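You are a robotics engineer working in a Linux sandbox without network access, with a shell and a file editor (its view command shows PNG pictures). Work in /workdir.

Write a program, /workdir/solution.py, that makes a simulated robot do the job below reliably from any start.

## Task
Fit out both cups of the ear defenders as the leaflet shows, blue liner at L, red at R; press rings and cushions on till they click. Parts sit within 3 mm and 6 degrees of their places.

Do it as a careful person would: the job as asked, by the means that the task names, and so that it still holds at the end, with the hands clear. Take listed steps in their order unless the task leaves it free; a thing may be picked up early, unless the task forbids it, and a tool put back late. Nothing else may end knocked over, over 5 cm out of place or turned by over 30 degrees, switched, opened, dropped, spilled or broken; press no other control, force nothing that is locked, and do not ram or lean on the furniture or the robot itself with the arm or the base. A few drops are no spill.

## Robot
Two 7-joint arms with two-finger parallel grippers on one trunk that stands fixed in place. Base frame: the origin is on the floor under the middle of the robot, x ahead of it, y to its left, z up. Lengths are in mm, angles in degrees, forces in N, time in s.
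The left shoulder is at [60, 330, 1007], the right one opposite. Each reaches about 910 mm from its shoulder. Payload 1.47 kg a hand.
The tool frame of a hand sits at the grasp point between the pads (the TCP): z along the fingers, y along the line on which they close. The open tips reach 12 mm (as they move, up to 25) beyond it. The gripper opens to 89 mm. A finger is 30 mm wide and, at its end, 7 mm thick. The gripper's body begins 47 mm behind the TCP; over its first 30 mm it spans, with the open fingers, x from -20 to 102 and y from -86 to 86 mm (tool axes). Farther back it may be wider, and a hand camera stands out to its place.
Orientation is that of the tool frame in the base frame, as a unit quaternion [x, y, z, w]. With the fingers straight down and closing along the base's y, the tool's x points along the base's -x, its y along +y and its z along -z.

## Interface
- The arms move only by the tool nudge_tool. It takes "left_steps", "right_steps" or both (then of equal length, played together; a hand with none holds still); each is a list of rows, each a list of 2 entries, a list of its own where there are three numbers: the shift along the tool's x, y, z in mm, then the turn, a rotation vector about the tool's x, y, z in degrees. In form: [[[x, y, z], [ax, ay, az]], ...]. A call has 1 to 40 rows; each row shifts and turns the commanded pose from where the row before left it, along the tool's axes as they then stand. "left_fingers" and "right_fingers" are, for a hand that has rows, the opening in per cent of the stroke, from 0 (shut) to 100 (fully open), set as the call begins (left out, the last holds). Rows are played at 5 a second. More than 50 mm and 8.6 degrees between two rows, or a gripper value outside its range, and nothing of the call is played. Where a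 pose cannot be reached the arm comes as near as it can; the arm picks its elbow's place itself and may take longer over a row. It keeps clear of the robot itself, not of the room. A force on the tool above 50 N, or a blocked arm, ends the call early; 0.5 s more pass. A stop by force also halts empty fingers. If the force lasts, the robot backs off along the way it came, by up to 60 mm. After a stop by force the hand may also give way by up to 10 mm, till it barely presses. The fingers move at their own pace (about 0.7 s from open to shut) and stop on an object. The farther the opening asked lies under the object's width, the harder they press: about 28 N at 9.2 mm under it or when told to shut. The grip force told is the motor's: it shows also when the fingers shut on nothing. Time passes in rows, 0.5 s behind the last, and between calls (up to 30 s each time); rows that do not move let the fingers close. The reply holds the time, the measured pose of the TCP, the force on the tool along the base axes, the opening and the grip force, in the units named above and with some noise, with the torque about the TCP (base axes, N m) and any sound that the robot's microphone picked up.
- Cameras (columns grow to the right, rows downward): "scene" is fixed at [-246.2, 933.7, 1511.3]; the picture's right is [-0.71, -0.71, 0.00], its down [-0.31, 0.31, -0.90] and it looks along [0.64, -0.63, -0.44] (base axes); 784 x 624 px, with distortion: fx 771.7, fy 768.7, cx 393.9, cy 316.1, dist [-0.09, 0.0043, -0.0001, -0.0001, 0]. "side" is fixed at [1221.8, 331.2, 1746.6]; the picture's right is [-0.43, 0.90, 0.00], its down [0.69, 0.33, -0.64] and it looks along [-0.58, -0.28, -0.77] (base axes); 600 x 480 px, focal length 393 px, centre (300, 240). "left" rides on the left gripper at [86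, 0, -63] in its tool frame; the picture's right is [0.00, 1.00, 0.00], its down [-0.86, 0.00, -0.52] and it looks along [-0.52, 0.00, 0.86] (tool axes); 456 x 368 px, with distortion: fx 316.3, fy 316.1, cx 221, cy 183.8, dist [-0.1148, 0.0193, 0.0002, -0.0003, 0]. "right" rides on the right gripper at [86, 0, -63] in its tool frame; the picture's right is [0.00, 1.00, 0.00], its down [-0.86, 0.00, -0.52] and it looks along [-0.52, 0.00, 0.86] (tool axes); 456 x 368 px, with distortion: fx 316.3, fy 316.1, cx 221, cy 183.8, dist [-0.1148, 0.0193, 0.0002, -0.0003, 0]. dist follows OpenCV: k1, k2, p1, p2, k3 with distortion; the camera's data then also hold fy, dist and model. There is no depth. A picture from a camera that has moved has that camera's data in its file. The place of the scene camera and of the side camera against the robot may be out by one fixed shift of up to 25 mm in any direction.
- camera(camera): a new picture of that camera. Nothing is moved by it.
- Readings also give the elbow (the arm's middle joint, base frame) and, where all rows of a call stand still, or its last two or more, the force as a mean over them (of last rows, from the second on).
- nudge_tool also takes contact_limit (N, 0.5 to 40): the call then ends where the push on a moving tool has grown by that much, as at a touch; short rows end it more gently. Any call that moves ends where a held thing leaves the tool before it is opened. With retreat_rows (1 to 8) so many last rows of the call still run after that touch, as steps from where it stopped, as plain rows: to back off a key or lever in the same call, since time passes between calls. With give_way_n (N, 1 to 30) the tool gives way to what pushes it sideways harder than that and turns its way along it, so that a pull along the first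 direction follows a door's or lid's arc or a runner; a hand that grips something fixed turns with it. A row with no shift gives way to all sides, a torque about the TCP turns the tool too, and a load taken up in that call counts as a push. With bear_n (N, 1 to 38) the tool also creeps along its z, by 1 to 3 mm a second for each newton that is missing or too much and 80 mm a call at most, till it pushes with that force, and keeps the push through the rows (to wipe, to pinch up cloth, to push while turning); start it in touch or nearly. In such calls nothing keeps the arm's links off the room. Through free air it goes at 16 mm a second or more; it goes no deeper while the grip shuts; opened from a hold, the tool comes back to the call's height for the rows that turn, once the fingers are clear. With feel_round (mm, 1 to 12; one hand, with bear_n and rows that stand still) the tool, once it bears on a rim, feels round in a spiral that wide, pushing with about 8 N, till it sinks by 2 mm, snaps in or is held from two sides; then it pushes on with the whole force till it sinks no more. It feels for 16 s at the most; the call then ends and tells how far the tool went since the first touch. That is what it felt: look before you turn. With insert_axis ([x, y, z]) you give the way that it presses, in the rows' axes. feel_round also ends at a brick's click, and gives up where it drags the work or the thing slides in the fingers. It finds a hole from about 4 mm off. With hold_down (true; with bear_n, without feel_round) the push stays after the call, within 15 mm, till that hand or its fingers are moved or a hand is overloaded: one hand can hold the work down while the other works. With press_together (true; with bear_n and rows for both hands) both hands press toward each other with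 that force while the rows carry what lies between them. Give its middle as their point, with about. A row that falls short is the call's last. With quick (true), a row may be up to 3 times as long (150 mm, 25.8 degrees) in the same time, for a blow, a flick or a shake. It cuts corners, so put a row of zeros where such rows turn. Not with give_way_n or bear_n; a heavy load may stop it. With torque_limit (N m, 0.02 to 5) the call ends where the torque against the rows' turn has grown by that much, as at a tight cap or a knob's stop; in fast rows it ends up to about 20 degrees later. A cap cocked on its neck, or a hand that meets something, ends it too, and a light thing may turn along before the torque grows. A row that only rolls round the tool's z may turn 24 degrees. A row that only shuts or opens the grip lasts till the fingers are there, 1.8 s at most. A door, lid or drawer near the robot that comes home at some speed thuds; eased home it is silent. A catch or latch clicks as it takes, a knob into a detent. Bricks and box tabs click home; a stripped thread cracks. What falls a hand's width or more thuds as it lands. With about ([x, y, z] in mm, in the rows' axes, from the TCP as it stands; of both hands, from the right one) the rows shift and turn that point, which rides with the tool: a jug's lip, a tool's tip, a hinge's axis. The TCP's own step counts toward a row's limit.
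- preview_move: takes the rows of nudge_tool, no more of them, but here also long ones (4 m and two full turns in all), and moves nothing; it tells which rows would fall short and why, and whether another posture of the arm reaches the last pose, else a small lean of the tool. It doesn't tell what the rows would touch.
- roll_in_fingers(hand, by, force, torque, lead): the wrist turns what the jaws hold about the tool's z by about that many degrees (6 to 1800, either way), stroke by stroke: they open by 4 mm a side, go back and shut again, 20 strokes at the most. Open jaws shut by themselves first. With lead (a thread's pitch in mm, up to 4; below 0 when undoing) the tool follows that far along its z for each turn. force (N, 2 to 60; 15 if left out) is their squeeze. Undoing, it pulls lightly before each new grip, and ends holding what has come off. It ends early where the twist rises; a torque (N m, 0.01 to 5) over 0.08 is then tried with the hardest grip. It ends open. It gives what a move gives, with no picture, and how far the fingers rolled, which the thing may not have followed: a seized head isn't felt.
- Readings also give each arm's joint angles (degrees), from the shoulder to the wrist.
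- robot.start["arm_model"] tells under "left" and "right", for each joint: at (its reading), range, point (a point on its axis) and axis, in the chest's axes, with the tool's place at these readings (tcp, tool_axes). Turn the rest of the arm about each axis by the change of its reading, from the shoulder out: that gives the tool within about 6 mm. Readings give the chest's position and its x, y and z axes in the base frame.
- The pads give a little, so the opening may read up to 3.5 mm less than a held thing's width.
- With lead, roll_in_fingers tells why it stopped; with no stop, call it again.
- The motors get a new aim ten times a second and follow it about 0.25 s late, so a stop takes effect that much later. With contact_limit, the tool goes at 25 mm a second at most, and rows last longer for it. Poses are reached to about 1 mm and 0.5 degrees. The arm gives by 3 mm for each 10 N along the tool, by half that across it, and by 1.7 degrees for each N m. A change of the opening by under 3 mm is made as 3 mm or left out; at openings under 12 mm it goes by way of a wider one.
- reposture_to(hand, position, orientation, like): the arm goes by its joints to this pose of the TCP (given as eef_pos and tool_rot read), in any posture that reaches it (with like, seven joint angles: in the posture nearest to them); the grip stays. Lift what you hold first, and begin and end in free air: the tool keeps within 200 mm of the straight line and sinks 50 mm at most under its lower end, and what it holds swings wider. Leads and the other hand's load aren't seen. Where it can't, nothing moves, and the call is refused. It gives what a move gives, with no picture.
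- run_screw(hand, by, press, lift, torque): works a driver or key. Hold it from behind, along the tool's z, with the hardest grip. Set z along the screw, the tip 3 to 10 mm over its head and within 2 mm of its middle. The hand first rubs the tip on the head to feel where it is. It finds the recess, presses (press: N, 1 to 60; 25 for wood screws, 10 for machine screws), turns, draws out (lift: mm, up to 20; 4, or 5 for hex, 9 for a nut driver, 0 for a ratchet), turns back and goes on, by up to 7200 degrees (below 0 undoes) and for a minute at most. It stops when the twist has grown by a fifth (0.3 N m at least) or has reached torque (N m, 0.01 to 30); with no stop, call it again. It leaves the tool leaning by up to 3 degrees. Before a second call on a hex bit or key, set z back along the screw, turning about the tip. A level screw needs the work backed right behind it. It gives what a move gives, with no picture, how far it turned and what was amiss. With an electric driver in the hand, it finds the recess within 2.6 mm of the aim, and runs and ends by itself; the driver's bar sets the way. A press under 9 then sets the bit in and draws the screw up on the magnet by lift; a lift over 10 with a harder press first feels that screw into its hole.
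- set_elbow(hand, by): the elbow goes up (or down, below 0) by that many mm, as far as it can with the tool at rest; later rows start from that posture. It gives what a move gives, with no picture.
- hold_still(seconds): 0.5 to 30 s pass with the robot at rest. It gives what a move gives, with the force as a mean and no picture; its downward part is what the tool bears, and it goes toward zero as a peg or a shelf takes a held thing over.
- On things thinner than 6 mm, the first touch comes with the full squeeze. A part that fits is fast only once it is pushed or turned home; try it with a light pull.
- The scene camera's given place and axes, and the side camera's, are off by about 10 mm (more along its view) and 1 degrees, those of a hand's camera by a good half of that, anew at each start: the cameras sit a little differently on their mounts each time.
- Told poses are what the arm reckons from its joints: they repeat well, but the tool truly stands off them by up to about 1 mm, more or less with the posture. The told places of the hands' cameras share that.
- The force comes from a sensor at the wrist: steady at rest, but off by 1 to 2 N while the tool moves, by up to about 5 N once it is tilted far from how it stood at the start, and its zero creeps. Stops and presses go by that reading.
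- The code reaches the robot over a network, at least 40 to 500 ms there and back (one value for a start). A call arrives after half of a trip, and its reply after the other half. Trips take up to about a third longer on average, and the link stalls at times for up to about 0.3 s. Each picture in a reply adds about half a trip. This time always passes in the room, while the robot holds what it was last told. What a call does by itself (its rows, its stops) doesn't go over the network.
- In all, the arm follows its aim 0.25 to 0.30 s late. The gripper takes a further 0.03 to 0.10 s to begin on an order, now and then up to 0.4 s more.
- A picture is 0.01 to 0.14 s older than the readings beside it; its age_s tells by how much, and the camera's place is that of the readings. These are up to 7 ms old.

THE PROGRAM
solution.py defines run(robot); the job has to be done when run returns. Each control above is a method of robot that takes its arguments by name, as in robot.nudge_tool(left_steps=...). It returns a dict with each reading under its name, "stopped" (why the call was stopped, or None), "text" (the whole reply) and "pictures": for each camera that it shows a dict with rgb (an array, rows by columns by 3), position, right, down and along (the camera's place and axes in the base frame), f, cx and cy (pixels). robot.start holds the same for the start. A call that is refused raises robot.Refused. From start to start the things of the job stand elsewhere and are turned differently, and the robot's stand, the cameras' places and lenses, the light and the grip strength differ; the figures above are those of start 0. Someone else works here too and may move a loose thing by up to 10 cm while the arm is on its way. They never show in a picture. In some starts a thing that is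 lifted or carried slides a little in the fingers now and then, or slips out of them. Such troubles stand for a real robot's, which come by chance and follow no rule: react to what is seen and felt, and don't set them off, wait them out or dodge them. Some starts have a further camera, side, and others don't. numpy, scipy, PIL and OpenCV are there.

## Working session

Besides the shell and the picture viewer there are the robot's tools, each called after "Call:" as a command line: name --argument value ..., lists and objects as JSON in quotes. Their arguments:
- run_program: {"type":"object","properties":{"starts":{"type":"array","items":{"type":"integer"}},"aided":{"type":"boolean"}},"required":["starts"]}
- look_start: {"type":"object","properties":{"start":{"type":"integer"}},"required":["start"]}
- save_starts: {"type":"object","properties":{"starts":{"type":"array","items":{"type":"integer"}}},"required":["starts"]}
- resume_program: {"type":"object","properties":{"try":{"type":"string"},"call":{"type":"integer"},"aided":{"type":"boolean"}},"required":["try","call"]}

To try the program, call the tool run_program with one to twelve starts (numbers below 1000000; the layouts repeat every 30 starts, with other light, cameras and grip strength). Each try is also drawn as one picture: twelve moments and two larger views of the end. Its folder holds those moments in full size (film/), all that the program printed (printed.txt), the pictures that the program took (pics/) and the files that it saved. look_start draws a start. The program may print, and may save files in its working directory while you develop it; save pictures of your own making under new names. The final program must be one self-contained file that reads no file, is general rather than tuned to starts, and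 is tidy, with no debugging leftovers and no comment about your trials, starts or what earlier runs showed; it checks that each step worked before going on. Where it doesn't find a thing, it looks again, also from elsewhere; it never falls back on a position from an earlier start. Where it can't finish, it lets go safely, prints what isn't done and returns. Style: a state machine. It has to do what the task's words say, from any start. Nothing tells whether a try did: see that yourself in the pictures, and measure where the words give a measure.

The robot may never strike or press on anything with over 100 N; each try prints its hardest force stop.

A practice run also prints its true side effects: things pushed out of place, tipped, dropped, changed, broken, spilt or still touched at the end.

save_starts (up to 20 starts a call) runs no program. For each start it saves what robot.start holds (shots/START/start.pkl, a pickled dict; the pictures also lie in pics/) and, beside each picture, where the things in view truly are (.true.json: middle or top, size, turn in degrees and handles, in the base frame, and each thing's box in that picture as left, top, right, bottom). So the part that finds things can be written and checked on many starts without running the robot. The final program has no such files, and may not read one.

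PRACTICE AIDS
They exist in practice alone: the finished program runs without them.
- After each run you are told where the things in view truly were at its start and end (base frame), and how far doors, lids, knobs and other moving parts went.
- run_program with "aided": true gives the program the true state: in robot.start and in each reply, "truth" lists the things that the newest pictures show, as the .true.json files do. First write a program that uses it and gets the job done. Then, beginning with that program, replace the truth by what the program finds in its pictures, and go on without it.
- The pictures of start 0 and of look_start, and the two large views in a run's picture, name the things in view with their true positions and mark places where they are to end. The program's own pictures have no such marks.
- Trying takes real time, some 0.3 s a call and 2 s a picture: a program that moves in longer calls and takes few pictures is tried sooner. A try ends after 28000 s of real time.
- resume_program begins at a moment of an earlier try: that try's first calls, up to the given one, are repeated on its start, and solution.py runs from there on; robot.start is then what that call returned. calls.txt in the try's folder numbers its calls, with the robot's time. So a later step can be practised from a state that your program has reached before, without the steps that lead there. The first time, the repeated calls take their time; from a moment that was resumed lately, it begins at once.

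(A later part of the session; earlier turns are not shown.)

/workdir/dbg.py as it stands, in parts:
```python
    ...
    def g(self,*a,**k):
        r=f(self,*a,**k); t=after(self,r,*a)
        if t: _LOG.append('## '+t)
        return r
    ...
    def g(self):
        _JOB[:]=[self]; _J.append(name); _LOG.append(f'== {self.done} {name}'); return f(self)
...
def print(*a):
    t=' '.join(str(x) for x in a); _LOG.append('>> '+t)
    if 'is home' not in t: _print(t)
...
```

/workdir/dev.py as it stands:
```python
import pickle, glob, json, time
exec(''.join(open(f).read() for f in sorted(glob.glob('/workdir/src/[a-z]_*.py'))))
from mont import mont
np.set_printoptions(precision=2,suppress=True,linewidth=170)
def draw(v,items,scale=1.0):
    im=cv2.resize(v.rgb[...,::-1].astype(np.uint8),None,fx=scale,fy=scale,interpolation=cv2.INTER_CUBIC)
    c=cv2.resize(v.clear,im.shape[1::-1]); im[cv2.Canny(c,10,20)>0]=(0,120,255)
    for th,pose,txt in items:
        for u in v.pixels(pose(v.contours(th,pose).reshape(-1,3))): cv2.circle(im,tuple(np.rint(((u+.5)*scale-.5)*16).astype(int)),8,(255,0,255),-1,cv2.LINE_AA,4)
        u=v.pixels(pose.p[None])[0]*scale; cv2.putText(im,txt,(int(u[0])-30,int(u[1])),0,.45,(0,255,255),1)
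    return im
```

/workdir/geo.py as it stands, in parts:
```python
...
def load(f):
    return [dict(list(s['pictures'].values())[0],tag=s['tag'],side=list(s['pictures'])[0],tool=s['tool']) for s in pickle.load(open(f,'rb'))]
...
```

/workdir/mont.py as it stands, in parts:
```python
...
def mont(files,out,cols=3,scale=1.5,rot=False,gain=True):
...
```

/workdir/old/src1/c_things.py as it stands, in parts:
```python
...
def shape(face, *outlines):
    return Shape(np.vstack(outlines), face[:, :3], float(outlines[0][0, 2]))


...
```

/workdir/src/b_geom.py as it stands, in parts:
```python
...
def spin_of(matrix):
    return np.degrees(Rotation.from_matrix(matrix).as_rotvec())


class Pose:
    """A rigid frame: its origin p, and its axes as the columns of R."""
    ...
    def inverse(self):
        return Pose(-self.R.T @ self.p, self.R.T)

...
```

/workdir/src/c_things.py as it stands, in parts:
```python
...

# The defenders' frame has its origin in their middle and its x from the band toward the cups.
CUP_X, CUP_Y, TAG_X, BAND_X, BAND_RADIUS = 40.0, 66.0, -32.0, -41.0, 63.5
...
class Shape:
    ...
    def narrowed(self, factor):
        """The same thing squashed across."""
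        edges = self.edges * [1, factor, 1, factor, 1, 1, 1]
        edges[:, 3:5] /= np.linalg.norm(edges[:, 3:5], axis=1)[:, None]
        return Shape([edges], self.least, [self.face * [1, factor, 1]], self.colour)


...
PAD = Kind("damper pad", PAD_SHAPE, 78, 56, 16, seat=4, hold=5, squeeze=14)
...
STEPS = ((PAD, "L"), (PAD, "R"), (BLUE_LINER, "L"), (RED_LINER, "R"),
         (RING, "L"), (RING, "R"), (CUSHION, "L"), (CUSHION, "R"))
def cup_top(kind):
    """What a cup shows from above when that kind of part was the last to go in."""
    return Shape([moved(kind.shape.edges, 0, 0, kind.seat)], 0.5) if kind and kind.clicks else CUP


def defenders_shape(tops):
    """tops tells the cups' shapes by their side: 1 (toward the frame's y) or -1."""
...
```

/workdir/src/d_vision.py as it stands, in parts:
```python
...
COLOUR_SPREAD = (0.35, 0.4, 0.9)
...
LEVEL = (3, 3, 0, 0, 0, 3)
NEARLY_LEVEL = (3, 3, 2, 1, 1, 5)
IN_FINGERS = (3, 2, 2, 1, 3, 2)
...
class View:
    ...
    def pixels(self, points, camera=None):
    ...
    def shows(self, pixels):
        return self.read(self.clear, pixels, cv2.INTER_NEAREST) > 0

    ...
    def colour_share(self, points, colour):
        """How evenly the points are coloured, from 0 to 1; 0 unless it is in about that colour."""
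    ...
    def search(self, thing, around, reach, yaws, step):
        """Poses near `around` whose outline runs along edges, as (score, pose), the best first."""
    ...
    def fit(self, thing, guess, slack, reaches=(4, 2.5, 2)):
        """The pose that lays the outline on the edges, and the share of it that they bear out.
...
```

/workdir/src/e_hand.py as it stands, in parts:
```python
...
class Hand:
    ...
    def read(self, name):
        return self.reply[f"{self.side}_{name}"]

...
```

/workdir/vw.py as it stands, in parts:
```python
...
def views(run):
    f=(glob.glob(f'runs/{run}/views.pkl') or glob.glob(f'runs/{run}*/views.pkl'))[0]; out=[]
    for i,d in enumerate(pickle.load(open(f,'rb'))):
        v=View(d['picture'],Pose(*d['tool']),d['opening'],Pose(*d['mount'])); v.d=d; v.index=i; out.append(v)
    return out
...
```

View /workdir/view/a.png

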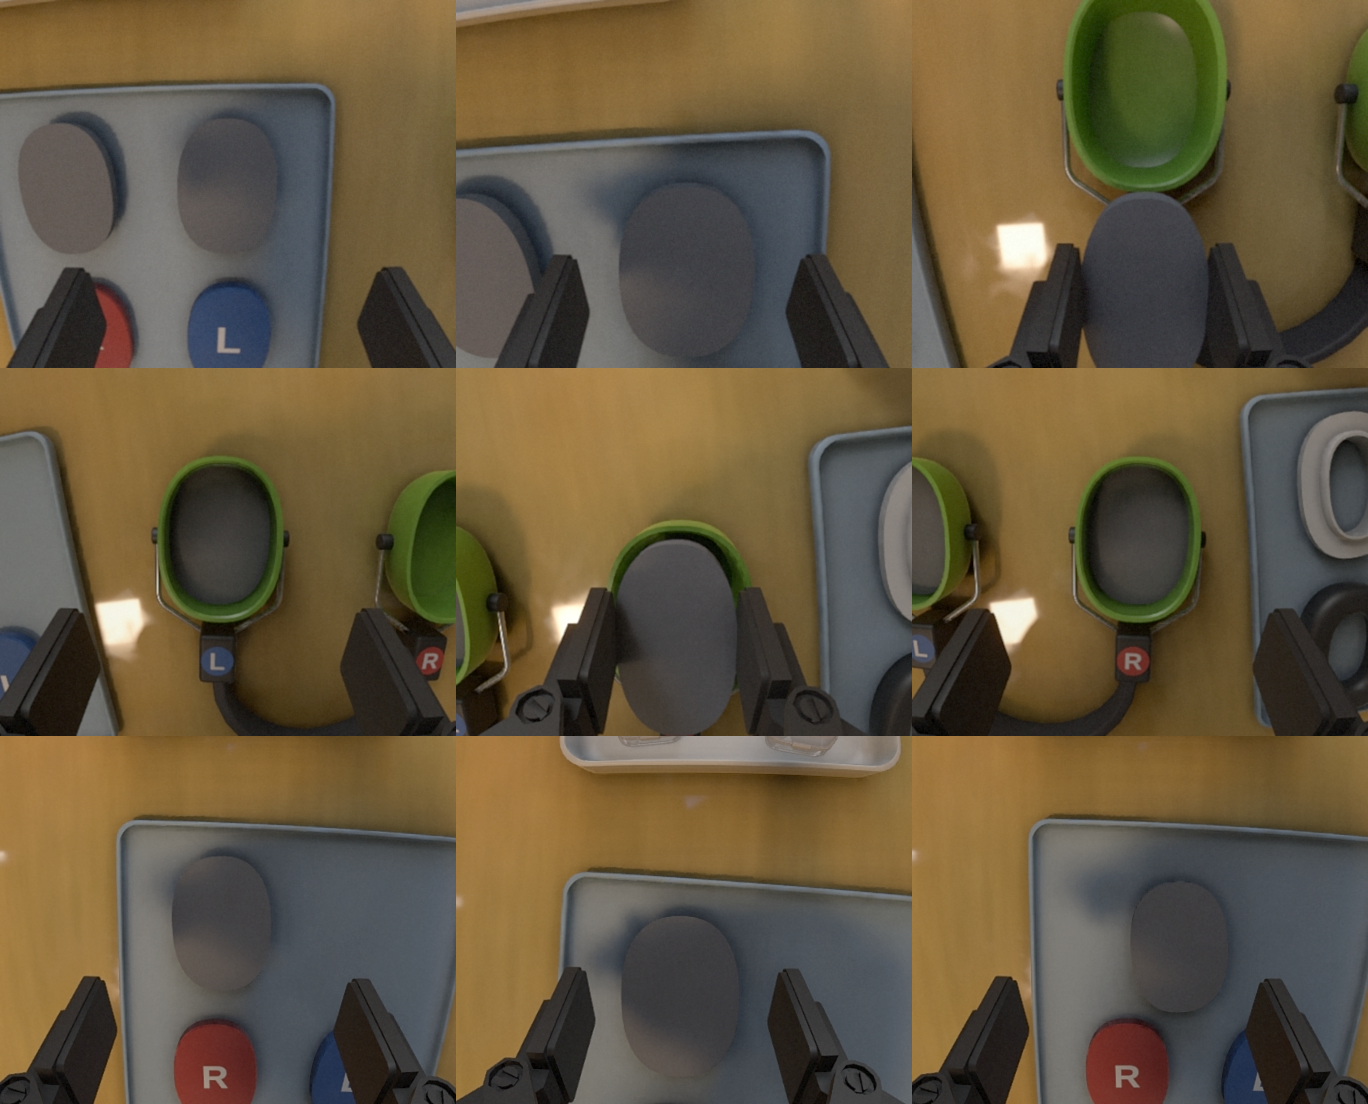

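```bash
cd /workdir; cat > t10.py <<'E'
from vw import *
A=views('008_start35'); B=views('008_start36'); C=views('008_start34')
def rep(v,sh,g,slack,name):
    S=v.search(sh,g,(10,10),range(-9,10,3),.8)
    out=[]
    for sc,p in S[:2]:
        q,share=v.fit(sh,p,slack); pix=v.pixels(q(sh.face)); t=v.read(v.tints,pix)[v.shows(pix)]
        d=g.inverse()@q
        print(name,v.index,f'search {sc:.2f} share {share:.2f} col {np.median(t,0)} dist {np.linalg.norm((np.median(t,0)-sh.colour)/COLOUR_SPREAD):.2f} cs {v.colour_share(q(sh.face),sh.colour):.2f} grain {v.grain:.3f}',d.p,spin_of(d.R))
        out.append((sh,q,''))
        break
    return draw(v,out,1.0)
ims=[]
def J(v,k): return Pose(*v.d['job'][k])
for v in (A[14],A[26],C[21]): ims.append(rep(v,PAD.shape,J(v,'part'),LEVEL,'tray'))
for v in (A[15],A[19],B[22]): ims.append(rep(v,PAD.shape.narrowed(v.opening/56),v.tool@J(v,'in_hand'),IN_FINGERS,'held'))
for v,s in ((B[19],1),(B[24],-1),(C[19],1)): ims.append(rep(v,PAD.shape,J(v,'defenders')@Pose((40,66*s,5)),NEARLY_LEVEL,'cup'))
mont(ims,'view/a.png',3,1)
E
python3 t10.py
```

```text
tray 14 search 0.47 share 0.76 col [-0.3   0.76 -0.39] dist 0.27 cs 1.00 grain 0.054 [-0.37  0.11  0.  ] [0.   0.   0.02]
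tray 26 search 0.45 share 0.75 col [-0.29  0.77 -0.37] dist 0.25 cs 1.00 grain 0.055 [-0.37 -0.18  0.  ] [0.   0.   0.18]
tray 21 search 0.57 share 0.86 col [-0.34  0.89 -0.59] dist 0.64 cs 0.96 grain 0.040 [ 0.07 -0.33  0.  ] [ 0.    0.   -0.01]
held 15 search 0.50 share 0.72 col [-0.32  0.8  -0.55] dist 0.47 cs 0.98 grain 0.067 [-0.39 -0.6  -1.25] [-0.43 10.08 -0.13]
held 19 search 0.52 share 0.67 col [-0.33  0.8  -0.58] dist 0.51 cs 0.97 grain 0.067 [ 1.51  0.2  -0.27] [-0.25  4.51 -1.64]
held 22 search 0.55 share 0.97 col [-0.28  0.79 -0.36] dist 0.26 cs 0.96 grain 0.068 [ 0.72 -0.73  0.67] [-3.02 -0.94  1.29]
cup 19 search 0.82 share 0.97 col [-0.27  0.68 -0.61] dist 0.47 cs 0.82 grain 0.051 [-0.66 -0.02 -0.21] [-0.16  0.86 -1.61]
cup 24 search 0.77 share 0.76 col [-0.26  0.69 -0.42] dist 0.26 cs 0.79 grain 0.058 [ 0.95 -2.1   3.69] [-0.17  0.82  0.65]
cup 19 search 0.84 share 1.00 col [-0.31  0.7  -0.58] dist 0.45 cs 0.90 grain 0.049 [-0.62  0.19 -0.23] [-0.02  0.33  0.5 ]
```

View /workdir/view/a.png

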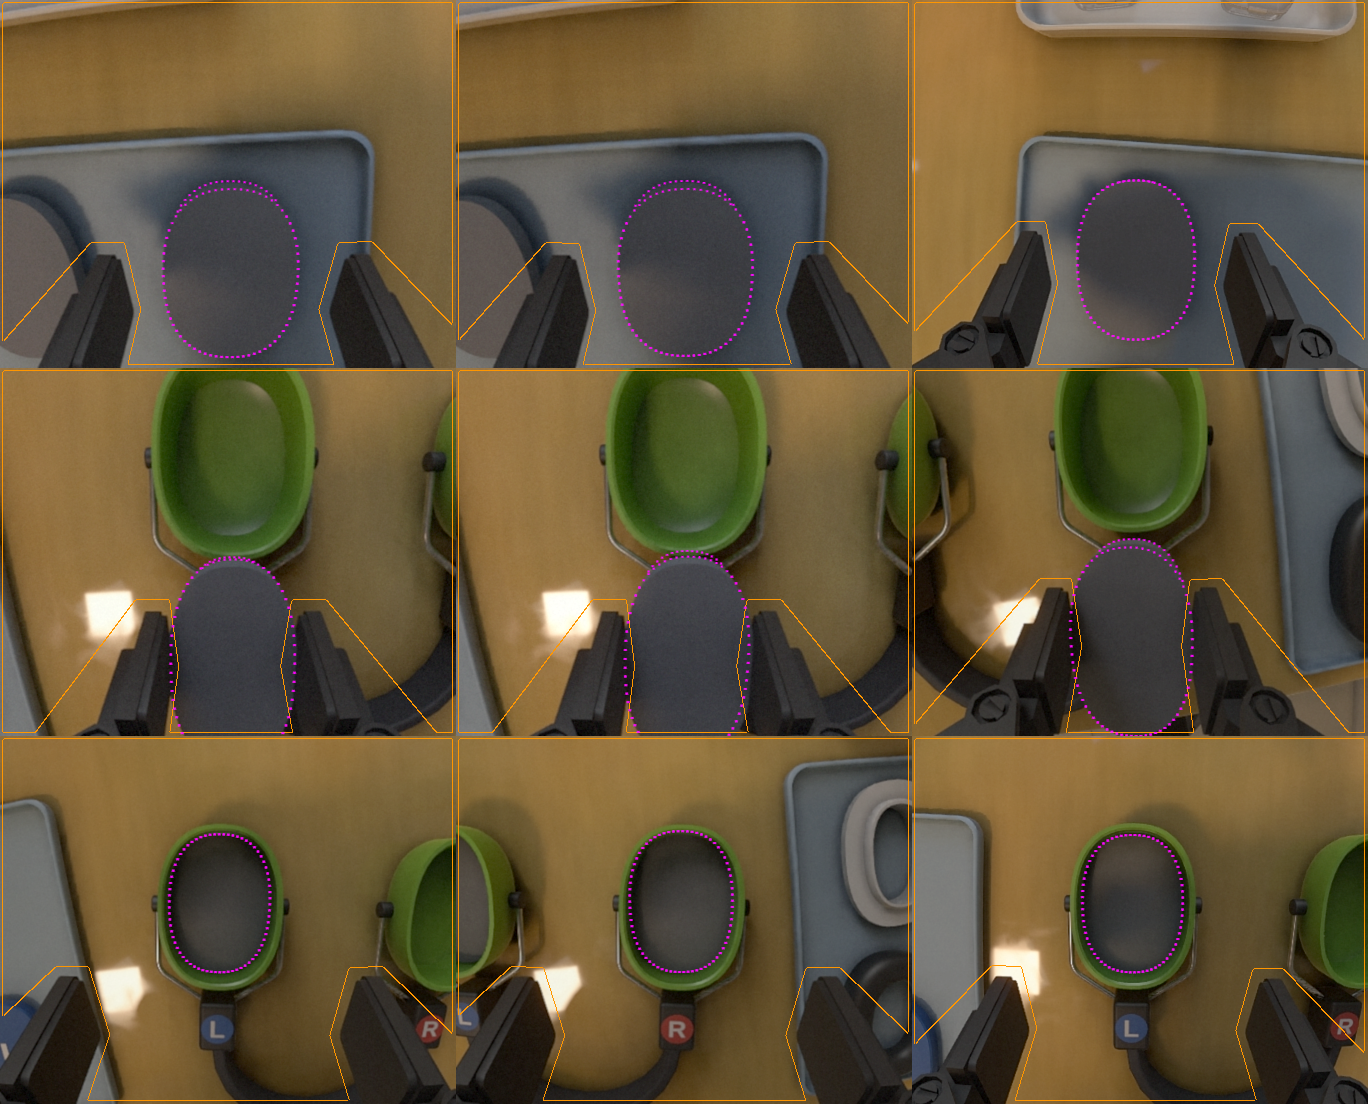

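```bash
cd /workdir; ls old; grep -n -B3 -A14 "bear_n" old/* | head -90; python3 -c "
import json;d=json.load(open('shots/0/pics/000_scene.true.json'));print(json.dumps(d)[:900])"; grep -n -i -B2 -A1 snap runs/005_start6/printed.txt | cut -c1-220 | head -40; sed -n 1,3p runs/008_start34/calls.txt | cut -c1-200
```

```text
src1
{"time_s": 0.0, "things": [{"name": "ear defenders", "centre": [758.0, -75.0, 768.0], "size": [210.0, 193.0, 36.0], "yaw": -82.0, "tilt": 0, "foot_top_z": [750.0, 786.0], "box": [330, 317, 435, 378]}, {"name": "damper pad", "centre": [773.0, 234.0, 762.0], "size": [56.0, 78.0, 16.0], "yaw": -97.0, "tilt": 0, "foot_top_z": [754.0, 770.0], "box": [246, 392, 282, 418]}, {"name": "cup liner", "centre": [652.0, 163.0, 759.0], "size": [56.0, 78.0, 10.0], "yaw": -104.0, "tilt": 0, "foot_top_z": [754.0, 764.0], "box": [319, 404, 355, 431]}, {"name": "damper pad", "centre": [754.0, 142.0, 762.0], "size": [56.0, 78.0, 16.0], "yaw": -104.0, "tilt": 0, "foot_top_z": [754.0, 770.0], "box": [293, 377, 326, 404]}, {"name": "cup liner", "centre": [671.0, 255.0, 759.0], "size": [56.0, 78.0, 10.0], "yaw": -98.0, "tilt": 0, "foot_top_z": [754.0, 764.0], "box": [271, 420, 309, 448]}, {"name": "clamp ring", 
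1 6.5 s nudge_tool
2 13.3 s nudge_tool
3 15.7 s nudge_toolgrep: old/src1: Is a directory
```

```bash
cd /workdir; ls old/src1 runs/005_start6; grep -n -B2 -A3 -i "snap" runs/005_start6/log.txt | cut -c1-200 | head -60; grep -rn -B12 -A8 "contact_limit=f\|bear_n" runs/005_start6/solution.py | head -60
```

```text
old/src1:
a_head.py
b_geom.py
c_things.py
d_vision.py
e_hand.py

runs/005_start6:
calls.txt
film
film.png
log.txt
pics
printed.txt
solution.py
views.pkl
292- 281.5 r n16 o=None {'contact_limit': 14} tips [644.9  63.1 792.7] yaw -9 open 46.8 g 0.3 F [-0.1, 0.0, 1.8] elb [ 182 -102 1154] j7 45 stopped in row 12 (right hand): the force on the tool change
293-## pressed 14 42.6985294460668
294: 285.3 r n16 o=None {'contact_limit': 20} tips [645.2  63.8 791.5] yaw -8 open 42.0 g 3.3 F [-0.6, 0.1, 0.6] elb [ 184 -103 1155] j7 45 stopped in row 16 (right hand): the force on the tool change
295-## pressed 20 41.49304334634644
296- 289.2 r n16 o=None {'contact_limit': 28} tips [647.3  64.3 791.2] yaw -9 open 42.0 g 2.8 F [-5.7, -2.3, 19.6] elb [ 184 -102 1153] j7 45  
297-## pressed 28 41.178909258044314
--
348- 344.7 r n16 o=None {'contact_limit': 20} tips [628.6 -68.4 792.6] yaw -8 open 42.0 g 4.6 F [-0.6, 0.4, 2.5] elb [ 184 -166 1222] j7 43 stopped in row 13 (right hand): the force on the tool change
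349-## pressed 20 42.590814005108655
350: 348.6 r n16 o=None {'contact_limit': 28} tips [629.9 -67.9 791.3] yaw -8 open 42.0 g 5.7 F [-7.8, -3.4, 25.3] elb [ 185 -164 1220] j7 43  {'heard': 'snap'}
351-## pressed 28 41.283153884114654
352- 353.1 r n16 o=None {'contact_limit': 36} tips [632.7 -67.  790.6] yaw -8 open 48.3 g 14.9 F [-13.5, -5.4, 45.9] elb [ 188 -163 1218] j7 43  
353-## pressed 36 40.5748236283556
--
400- 401.8 r n16 o=None {'contact_limit': 14} tips [646.7  61.3 810.7] yaw -7 open 44.1 g 0.1 F [0.3, 0.5, 2.2] elb [ 197 -128 1177] j7 51 stopped in row 12 (right hand): the force on the tool changed
401-## pressed 14 60.70765452242176
402: 405.7 r n16 o=None {'contact_limit': 20} tips [647.3  61.8 809.4] yaw -7 open 45.6 g 3.4 F [-4.7, -3.0, 19.8] elb [ 197 -126 1175] j7 51  {'heard': 'snap'}
403-## pressed 20 59.3586975641864
404- 409.6 r n16 o=None {'contact_limit': 28} tips [649.3  63.4 809.1] yaw -8 open 47.7 g 9.8 F [-10.2, -6.0, 39.1] elb [ 197 -124 1172] j7 52  
405-## pressed 28 59.09357459307171
--
455- 461.5 r n16 o=None {'contact_limit': 14} tips [631.9 -66.6 810.8] yaw -9 open 43.7 g 0.1 F [0.0, 0.5, 1.0] elb [ 216 -233 1241] j7 71 stopped in row 11 (right hand): the force on the tool changed
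456-## pressed 14 60.75171792671358
457: 465.5 r n16 o=None {'contact_limit': 20} tips [632.9 -66.4 809.7] yaw -9 open 43.7 g 0.1 F [0.0, 0.8, 2.1] elb [ 216 -232 1241] j7 72 stopped in row 16 (right hand): the force on the tool changed
458-## pressed 20 59.742071606634454
459- 469.4 r n16 o=None {'contact_limit': 28} tips [633.5 -66.3 809.3] yaw -9 open 45.6 g 5.1 F [-6.8, -4.1, 22.8] elb [ 217 -231 1240] j7 72  {'stops so far': '1, the hardest at 51 N'}
460-## pressed 28 59.250276075184274
375-            if stopped or off > 12 or attempt == 2:
376-                return False
377-            stopped = self.move(goal, pace=10)
378-
379-    def grip(self, opening):
380-        self.play([STILL] * 3, opening)
381-
382-    def rise(self, height, **options):
383-        return self.go(self.pose.shifted(UP * height), **options)
384-
385-    def touch(self, depth, force, pace=2.0):
386-        """Sink by up to depth; tells whether something pushed back with that force on the way."""
387:        return bool(self.move(self.pose.shifted(-UP * depth), pace=pace, settle=0, contact_limit=force))
388-
389-    def look(self):
390-        picture = self.robot.camera(camera=self.side)["pictures"][self.side]
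391-        # The camera's axes are told more finely than the tool's.
392-        tool = Pose(self.pose.p, camera_pose(picture).R @ self.told_mount.R.T)
393-        return View(picture, tool, self.opening, self.mount)
394-
395-
```

```bash
cd /workdir; awk '$2>328 && $2<346' runs/008_start34/calls.txt; cat > x1.py <<'E'
import numpy as np
from scipy.spatial.transform import Rotation
np.set_printoptions(precision=2,suppress=True,linewidth=200)
Z=[[0,0,0],[0,0,0]]
def run(robot):
    r=robot.start; L=[]
    def show(t,r): L.append(f"{t} {r['clock']:.1f} {r['right_eef_pos']} F{r['right_contact_force']} op{r['right_opening']} {r['stopped']} {r.get('heard')}")
    show('start',r); L.append(str(list(r)))
    R=Rotation.from_quat(r['right_tool_rot']).as_matrix()
    for d in ([0,0,1],[0,0,-1],[0,0,.5],[0,0,-.5],[.5,0,0],[-.5,0,0],[0,.5,0],[0,-.5,0],[0,0,3],[0,0,-3]):
        r=robot.nudge_tool(right_steps=[[(R.T@d).tolist(),[0,0,0]],Z,Z]); show(d,r)
        r=robot.hold_still(seconds=1); show('   still',r)
    r=robot.nudge_tool(right_steps=[[(R.T@[0,0,-2]).tolist(),[0,0,0]]]*8,contact_limit=3); show('touch',r)
    try:
        r=robot.nudge_tool(right_steps=[Z]*12,bear_n=30,insert_axis=(R.T@[0,0,-1]).tolist()); show('bear',r); L.append(r['text'])
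    except robot.Refused as e: L.append(str(e))
    r=robot.nudge_tool(right_steps=[[(R.T@[0,0,5]).tolist(),[0,0,0]]]*8); show('up',r); L.append(r['text'][:300])
    open('log.txt','w').write('\n'.join(L))
E
cp x1.py solution.py
```

```text
173 328.6 s nudge_tool
174 330.2 s nudge_tool
175 330.7 s camera
176 332.7 s nudge_tool
177 334.8 s nudge_tool
178 336.2 s nudge_tool
179 338.9 s nudge_tool
180 343.8 s nudge_tool
181 345.3 s nudge_tool
```

Call:
resume_program --try "008_start34" --call 178

```text
start 34: the program ran to its end; ended at 378 s after 23 calls; force stops 0; side effects: none; picture: runs/009_start34/film.png
truly, at the start (base frame, mm): ear defenders middle [665.0, -20.0, 768.0], turned -87.0 degrees; damper pad middle [708.0, 300.0, 762.0], turned -88.0 degrees; cup liner middle [601.0, 209.0, 759.0], turned -95.0 degrees; damper pad middle [705.0, 206.0, 762.0], turned -95.0 degrees; cup liner middle [604.0, 303.0, 759.0], turned -89.0 degrees; clamp ring middle [687.0, -224.0, 762.0], turned -86.0 degrees; ear cushion middle [581.0, -225.0, 763.0], turned -91.0 degrees; clamp ring middle [688.0, -320.0, 762.0], turned -91.0 degrees; ear cushion middle [582.0, -321.0, 763.0], turned -87.0 degrees; cushion tray middle [635.0, -273.0, 755.0], turned -89.0 degrees
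truly, at the end (base frame, mm): ear defenders middle [666.0, -20.0, 768.0], turned -87.0 degrees; damper pad middle [722.0, -83.0, 762.0], turned -86.0 degrees; cup liner middle [715.0, 49.0, 775.0], turned -85.0 degrees; damper pad middle [716.0, 49.0, 762.0], turned -87.0 degrees; cup liner middle [722.0, -83.0, 775.0], turned -87.0 degrees; clamp ring middle [716.0, 49.0, 788.0], turned -87.0 degrees; ear cushion middle [581.0, -225.0, 763.0], turned -91.0 degrees; clamp ring middle [688.0, -320.0, 762.0], turned -91.0 degrees; ear cushion middle [582.0, -321.0, 763.0], turned -87.0 degrees; foam tray middle [655.0, 255.0, 755.0], turned -92.0 degrees; case lid middle [853.0, 242.0, 769.0], turned to -0.0 degrees (shut 0.0, open 170.0); spare case middle [853.0, 242.0, 759.0], turned -96.0 degrees; case lid middle [905.0, 235.0, 769.0], turned to -0.0 degrees (shut 0.0, open 170.0); jar lid middle [905.0, -148.0, 859.0], turned -160.0 degrees; spare case middle [905.0, 235.0, 759.0], turned -87.0 degrees; knobbed jar middle [905.0, -148.0, 800.0], turned -160.0 degrees
truly, parts that move: case lid turns from 0 (shut) to 170 (open) degrees: -0 at the start, -0 to -0 on the way, -0 at the end; case lid turns from 0 (shut) to 170 (open) degrees: -0 at the start, -0 to -0 on the way, -0 at the end; case lid turns from 0 (shut) to 170 (open) degrees: -0 at the start, -0 to -0 on the way, -0 at the end; case lid turns from 0 (shut) to 170 (open) degrees: -0 at the start, -0 to -0 on the way, -0 at the end; case lid turns from 0 (shut) to 170 (open) degrees: -0 at the start, -0 to -0 on the way, -0 at the end; case lid turns from 0 (shut) to 170 (open) degrees: -0 at the start, -0 to -0 on the way, -0 at the end
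```

```bash
cd /workdir; cut -c1-700 runs/009_start34/log.txt
```

```text
start 336.2 [722.7, 47.4, 829.5] F[0.0, -0.7, -0.4] op46.5 None None
['stopped', 'text', 'clock', 'left_eef_pos', 'left_tool_rot', 'left_contact_force', 'left_mean force', 'left_moment', 'left_opening', 'left_grasp_force', 'left_joint angles', 'left_elbow', 'right_eef_pos', 'right_tool_rot', 'right_contact_force', 'right_mean force', 'right_moment', 'right_opening', 'right_grasp_force', 'right_joint angles', 'right_elbow', "right joints allow a turn about the tool's z of", 'chest position', 'chest axes', 'pictures', 'arm_model']
[0, 0, 1] 337.8 [722.6, 47.5, 830.8] F[0.0, -0.6, -0.5] op46.5 None None
   still 339.6 [722.6, 47.5, 830.7] F[-0.1, -0.7, -0.4] op46.5 None None
[0, 0, -1] 341.1 [722.4, 47.4, 829.6] F[-0.1, -0.6, -0.4] op46.5 None None
   still 343.0 [722.4, 47.4, 829.7] F[0.0, -0.6, -0.4] op46.5 None None
[0, 0, 0.5] 344.6 [722.6, 47.4, 830.6] F[-0.2, -0.6, -0.8] op46.5 None None
   still 346.4 [722.6, 47.4, 830.6] F[-0.3, -0.6, -0.6] op46.5 None None
[0, 0, -0.5] 347.9 [722.4, 47.4, 829.6] F[0.1, -0.5, -0.7] op46.5 None None
   still 349.8 [722.5, 47.4, 829.7] F[-0.1, -0.4, -0.7] op46.5 None None
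[0.5, 0, 0] 351.2 [722.4, 47.4, 829.7] F[0.0, -0.5, -0.7] op46.5 None None
   still 353.1 [722.5, 47.4, 829.7] F[0.0, -0.5, -0.8] op46.5 None None
[-0.5, 0, 0] 354.6 [722.4, 47.4, 829.7] F[-0.1, -0.6, -0.8] op46.5 None None
   still 356.4 [722.4, 47.4, 829.7] F[-0.1, -0.4, -0.7] op46.5 None None
[0, 0.5, 0] 357.9 [722.4, 47.4, 829.7] F[0.0, -0.5, -0.7] op46.5 None None
   still 359.7 [722.4, 47.4, 829.7] F[-0.1, -0.5, -0.9] op46.5 None None
[0, -0.5, 0] 361.2 [722.5, 47.4, 829.7] F[-0.1, -0.4, -0.8] op46.5 None None
   still 363.1 [722.4, 47.4, 829.7] F[-0.1, -0.5, -0.8] op46.5 None None
[0, 0, 3] 364.5 [722.6, 47.7, 832.7] F[-0.2, -0.7, -0.5] op46.5 None None
   still 366.4 [722.6, 47.7, 832.7] F[-0.1, -0.8, -0.6] op46.5 None None
[0, 0, -3] 367.8 [722.5, 47.6, 829.7] F[0.1, -0.5, -0.3] op46.5 None None
   still 369.6 [722.5, 47.6, 829.8] F[0.2, -0.4, -0.4] op46.5 None None
touch 372.1 [723.0, 48.0, 820.2] F[-0.4, -0.7, 0.2] op46.5 stopped in row 8 (right hand): the force on the tool changed by as much as was asked; the commanded pose now lies on the row's line, as far along as the tool got None
bear 376.0 [727.2, 50.7, 818.1] F[-1.7, -2.5, 26.6] op47.6 None snap
clock: 376.0
left_eef_pos: [478.8, 329.5, 1016.1]
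left_tool_rot: [0.984, 0.002, 0.176, 0.001]
left_contact_force: [0.0, -1.0, 0.0]
left_mean force: [0.16, -0.81, -0.06]
left_moment: [0.14, -0.01, 0.06]
left_opening: 88.3
left_grasp_force: 0.2
left_joint angles: [46.7, -34.7, -40.3, 139.0, -31.7, 51.6, 24.4]
left_elbow: [-7.1, 451.1, 1271.1]
right_eef_pos: [727.2, 50.7, 818.1]
right_tool_rot: [0.982, 0.025, 0.187, -0.007]
right_contact_force: [-1.7, -2.5, 26.6]
right_mean force: [-5.48, -3.86, 24.1]
right_moment: [0.01, 0.13, 0.03]
right_opening: 47.6
right_grasp_force: 0.0
right_joint angles: [44.7, 60.8, -23.2, 59.1, 12.7, 43.8, 25.4]
right_elbow: [273.0, -148.1, 1107.9]
right joints allow a turn about the tool's z of: [160.0, -220.0]
chest position: [-0.9, -0.2, 1006.9]
chest axes: [[1.0, 0.0, 0.0008], [0.0, 1.0, 0.0001], [-0.0008, -0.0001, 1.0]]
heard: snap
up 378.3 [722.7, 47.8, 826.8] F[0.0, -0.3, -0.2] op46.7 stopped in row 8 (right hand): the held thing left the tool; the commanded pose is now the measured one None
clock: 378.3
left_eef_pos: [479.5, 329.8, 1015.6]
left_tool_rot: [0.984, 0.002, 0.176, 0.001]
left_contact_force: [0.3, -0.8, -0.3]
left_moment: [0.11, 0.01, 0.03]
left_opening: 88.3
left_grasp_force: 0.1
left_joint angles: [46.7, -34.7, -40.3, 139.0, -31.7, 51.6, 24.4]
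left_elbow: [-7.1, 451.1, 127
```

```bash
cd /workdir; cat > t11.py <<'E'
from vw import *
C=views('008_start34'); B=views('008_start36')
def J(v,k): return Pose(*v.d['job'][k])
def looks(v):
    j=v.d['job']; steps=STEPS[:j['done']+j['on_cup']]; last={j['sides'].get(l):k for k,l in steps}
    return defenders_shape({s:cup_top(last.get(s)) for s in (1,-1)})
ims=[]
L=[v for v in C if v.d['state']=='check']; print([(v.index,v.d['job']['done']) for v in L])
for v in [B[19],L[5],L[11],L[14]]:
    sh=looks(v); q,share=v.fit(sh,J(v,'defenders'),LEVEL); print(v.index,share,q.p,q.yaw)
    ims.append(draw(v,[(sh,q,'')],1.6))
mont(ims,'view/a.png',2,1)
E
python3 t11.py
```

```text
[(19, 0), (27, 1), (33, 2), (34, 2), (41, 3), (46, 4), (47, 4), (48, 4), (49, 4), (54, 5), (55, 5), (62, 6), (63, 6), (64, 6), (65, 6), (71, 6), (72, 6), (73, 6), (74, 6)]
19 0.5357142857142857 [603.15   2.48 750.  ] -7.618014975203162
46 0.6832740213523132 [679.46 -20.9  750.  ] 2.7078177988809737
62 0.5223367697594502 [682.11 -23.78 750.  ] 4.396510230828326
65 0.6885813148788927 [681.78 -20.44 750.  ] 4.609687745437352
```

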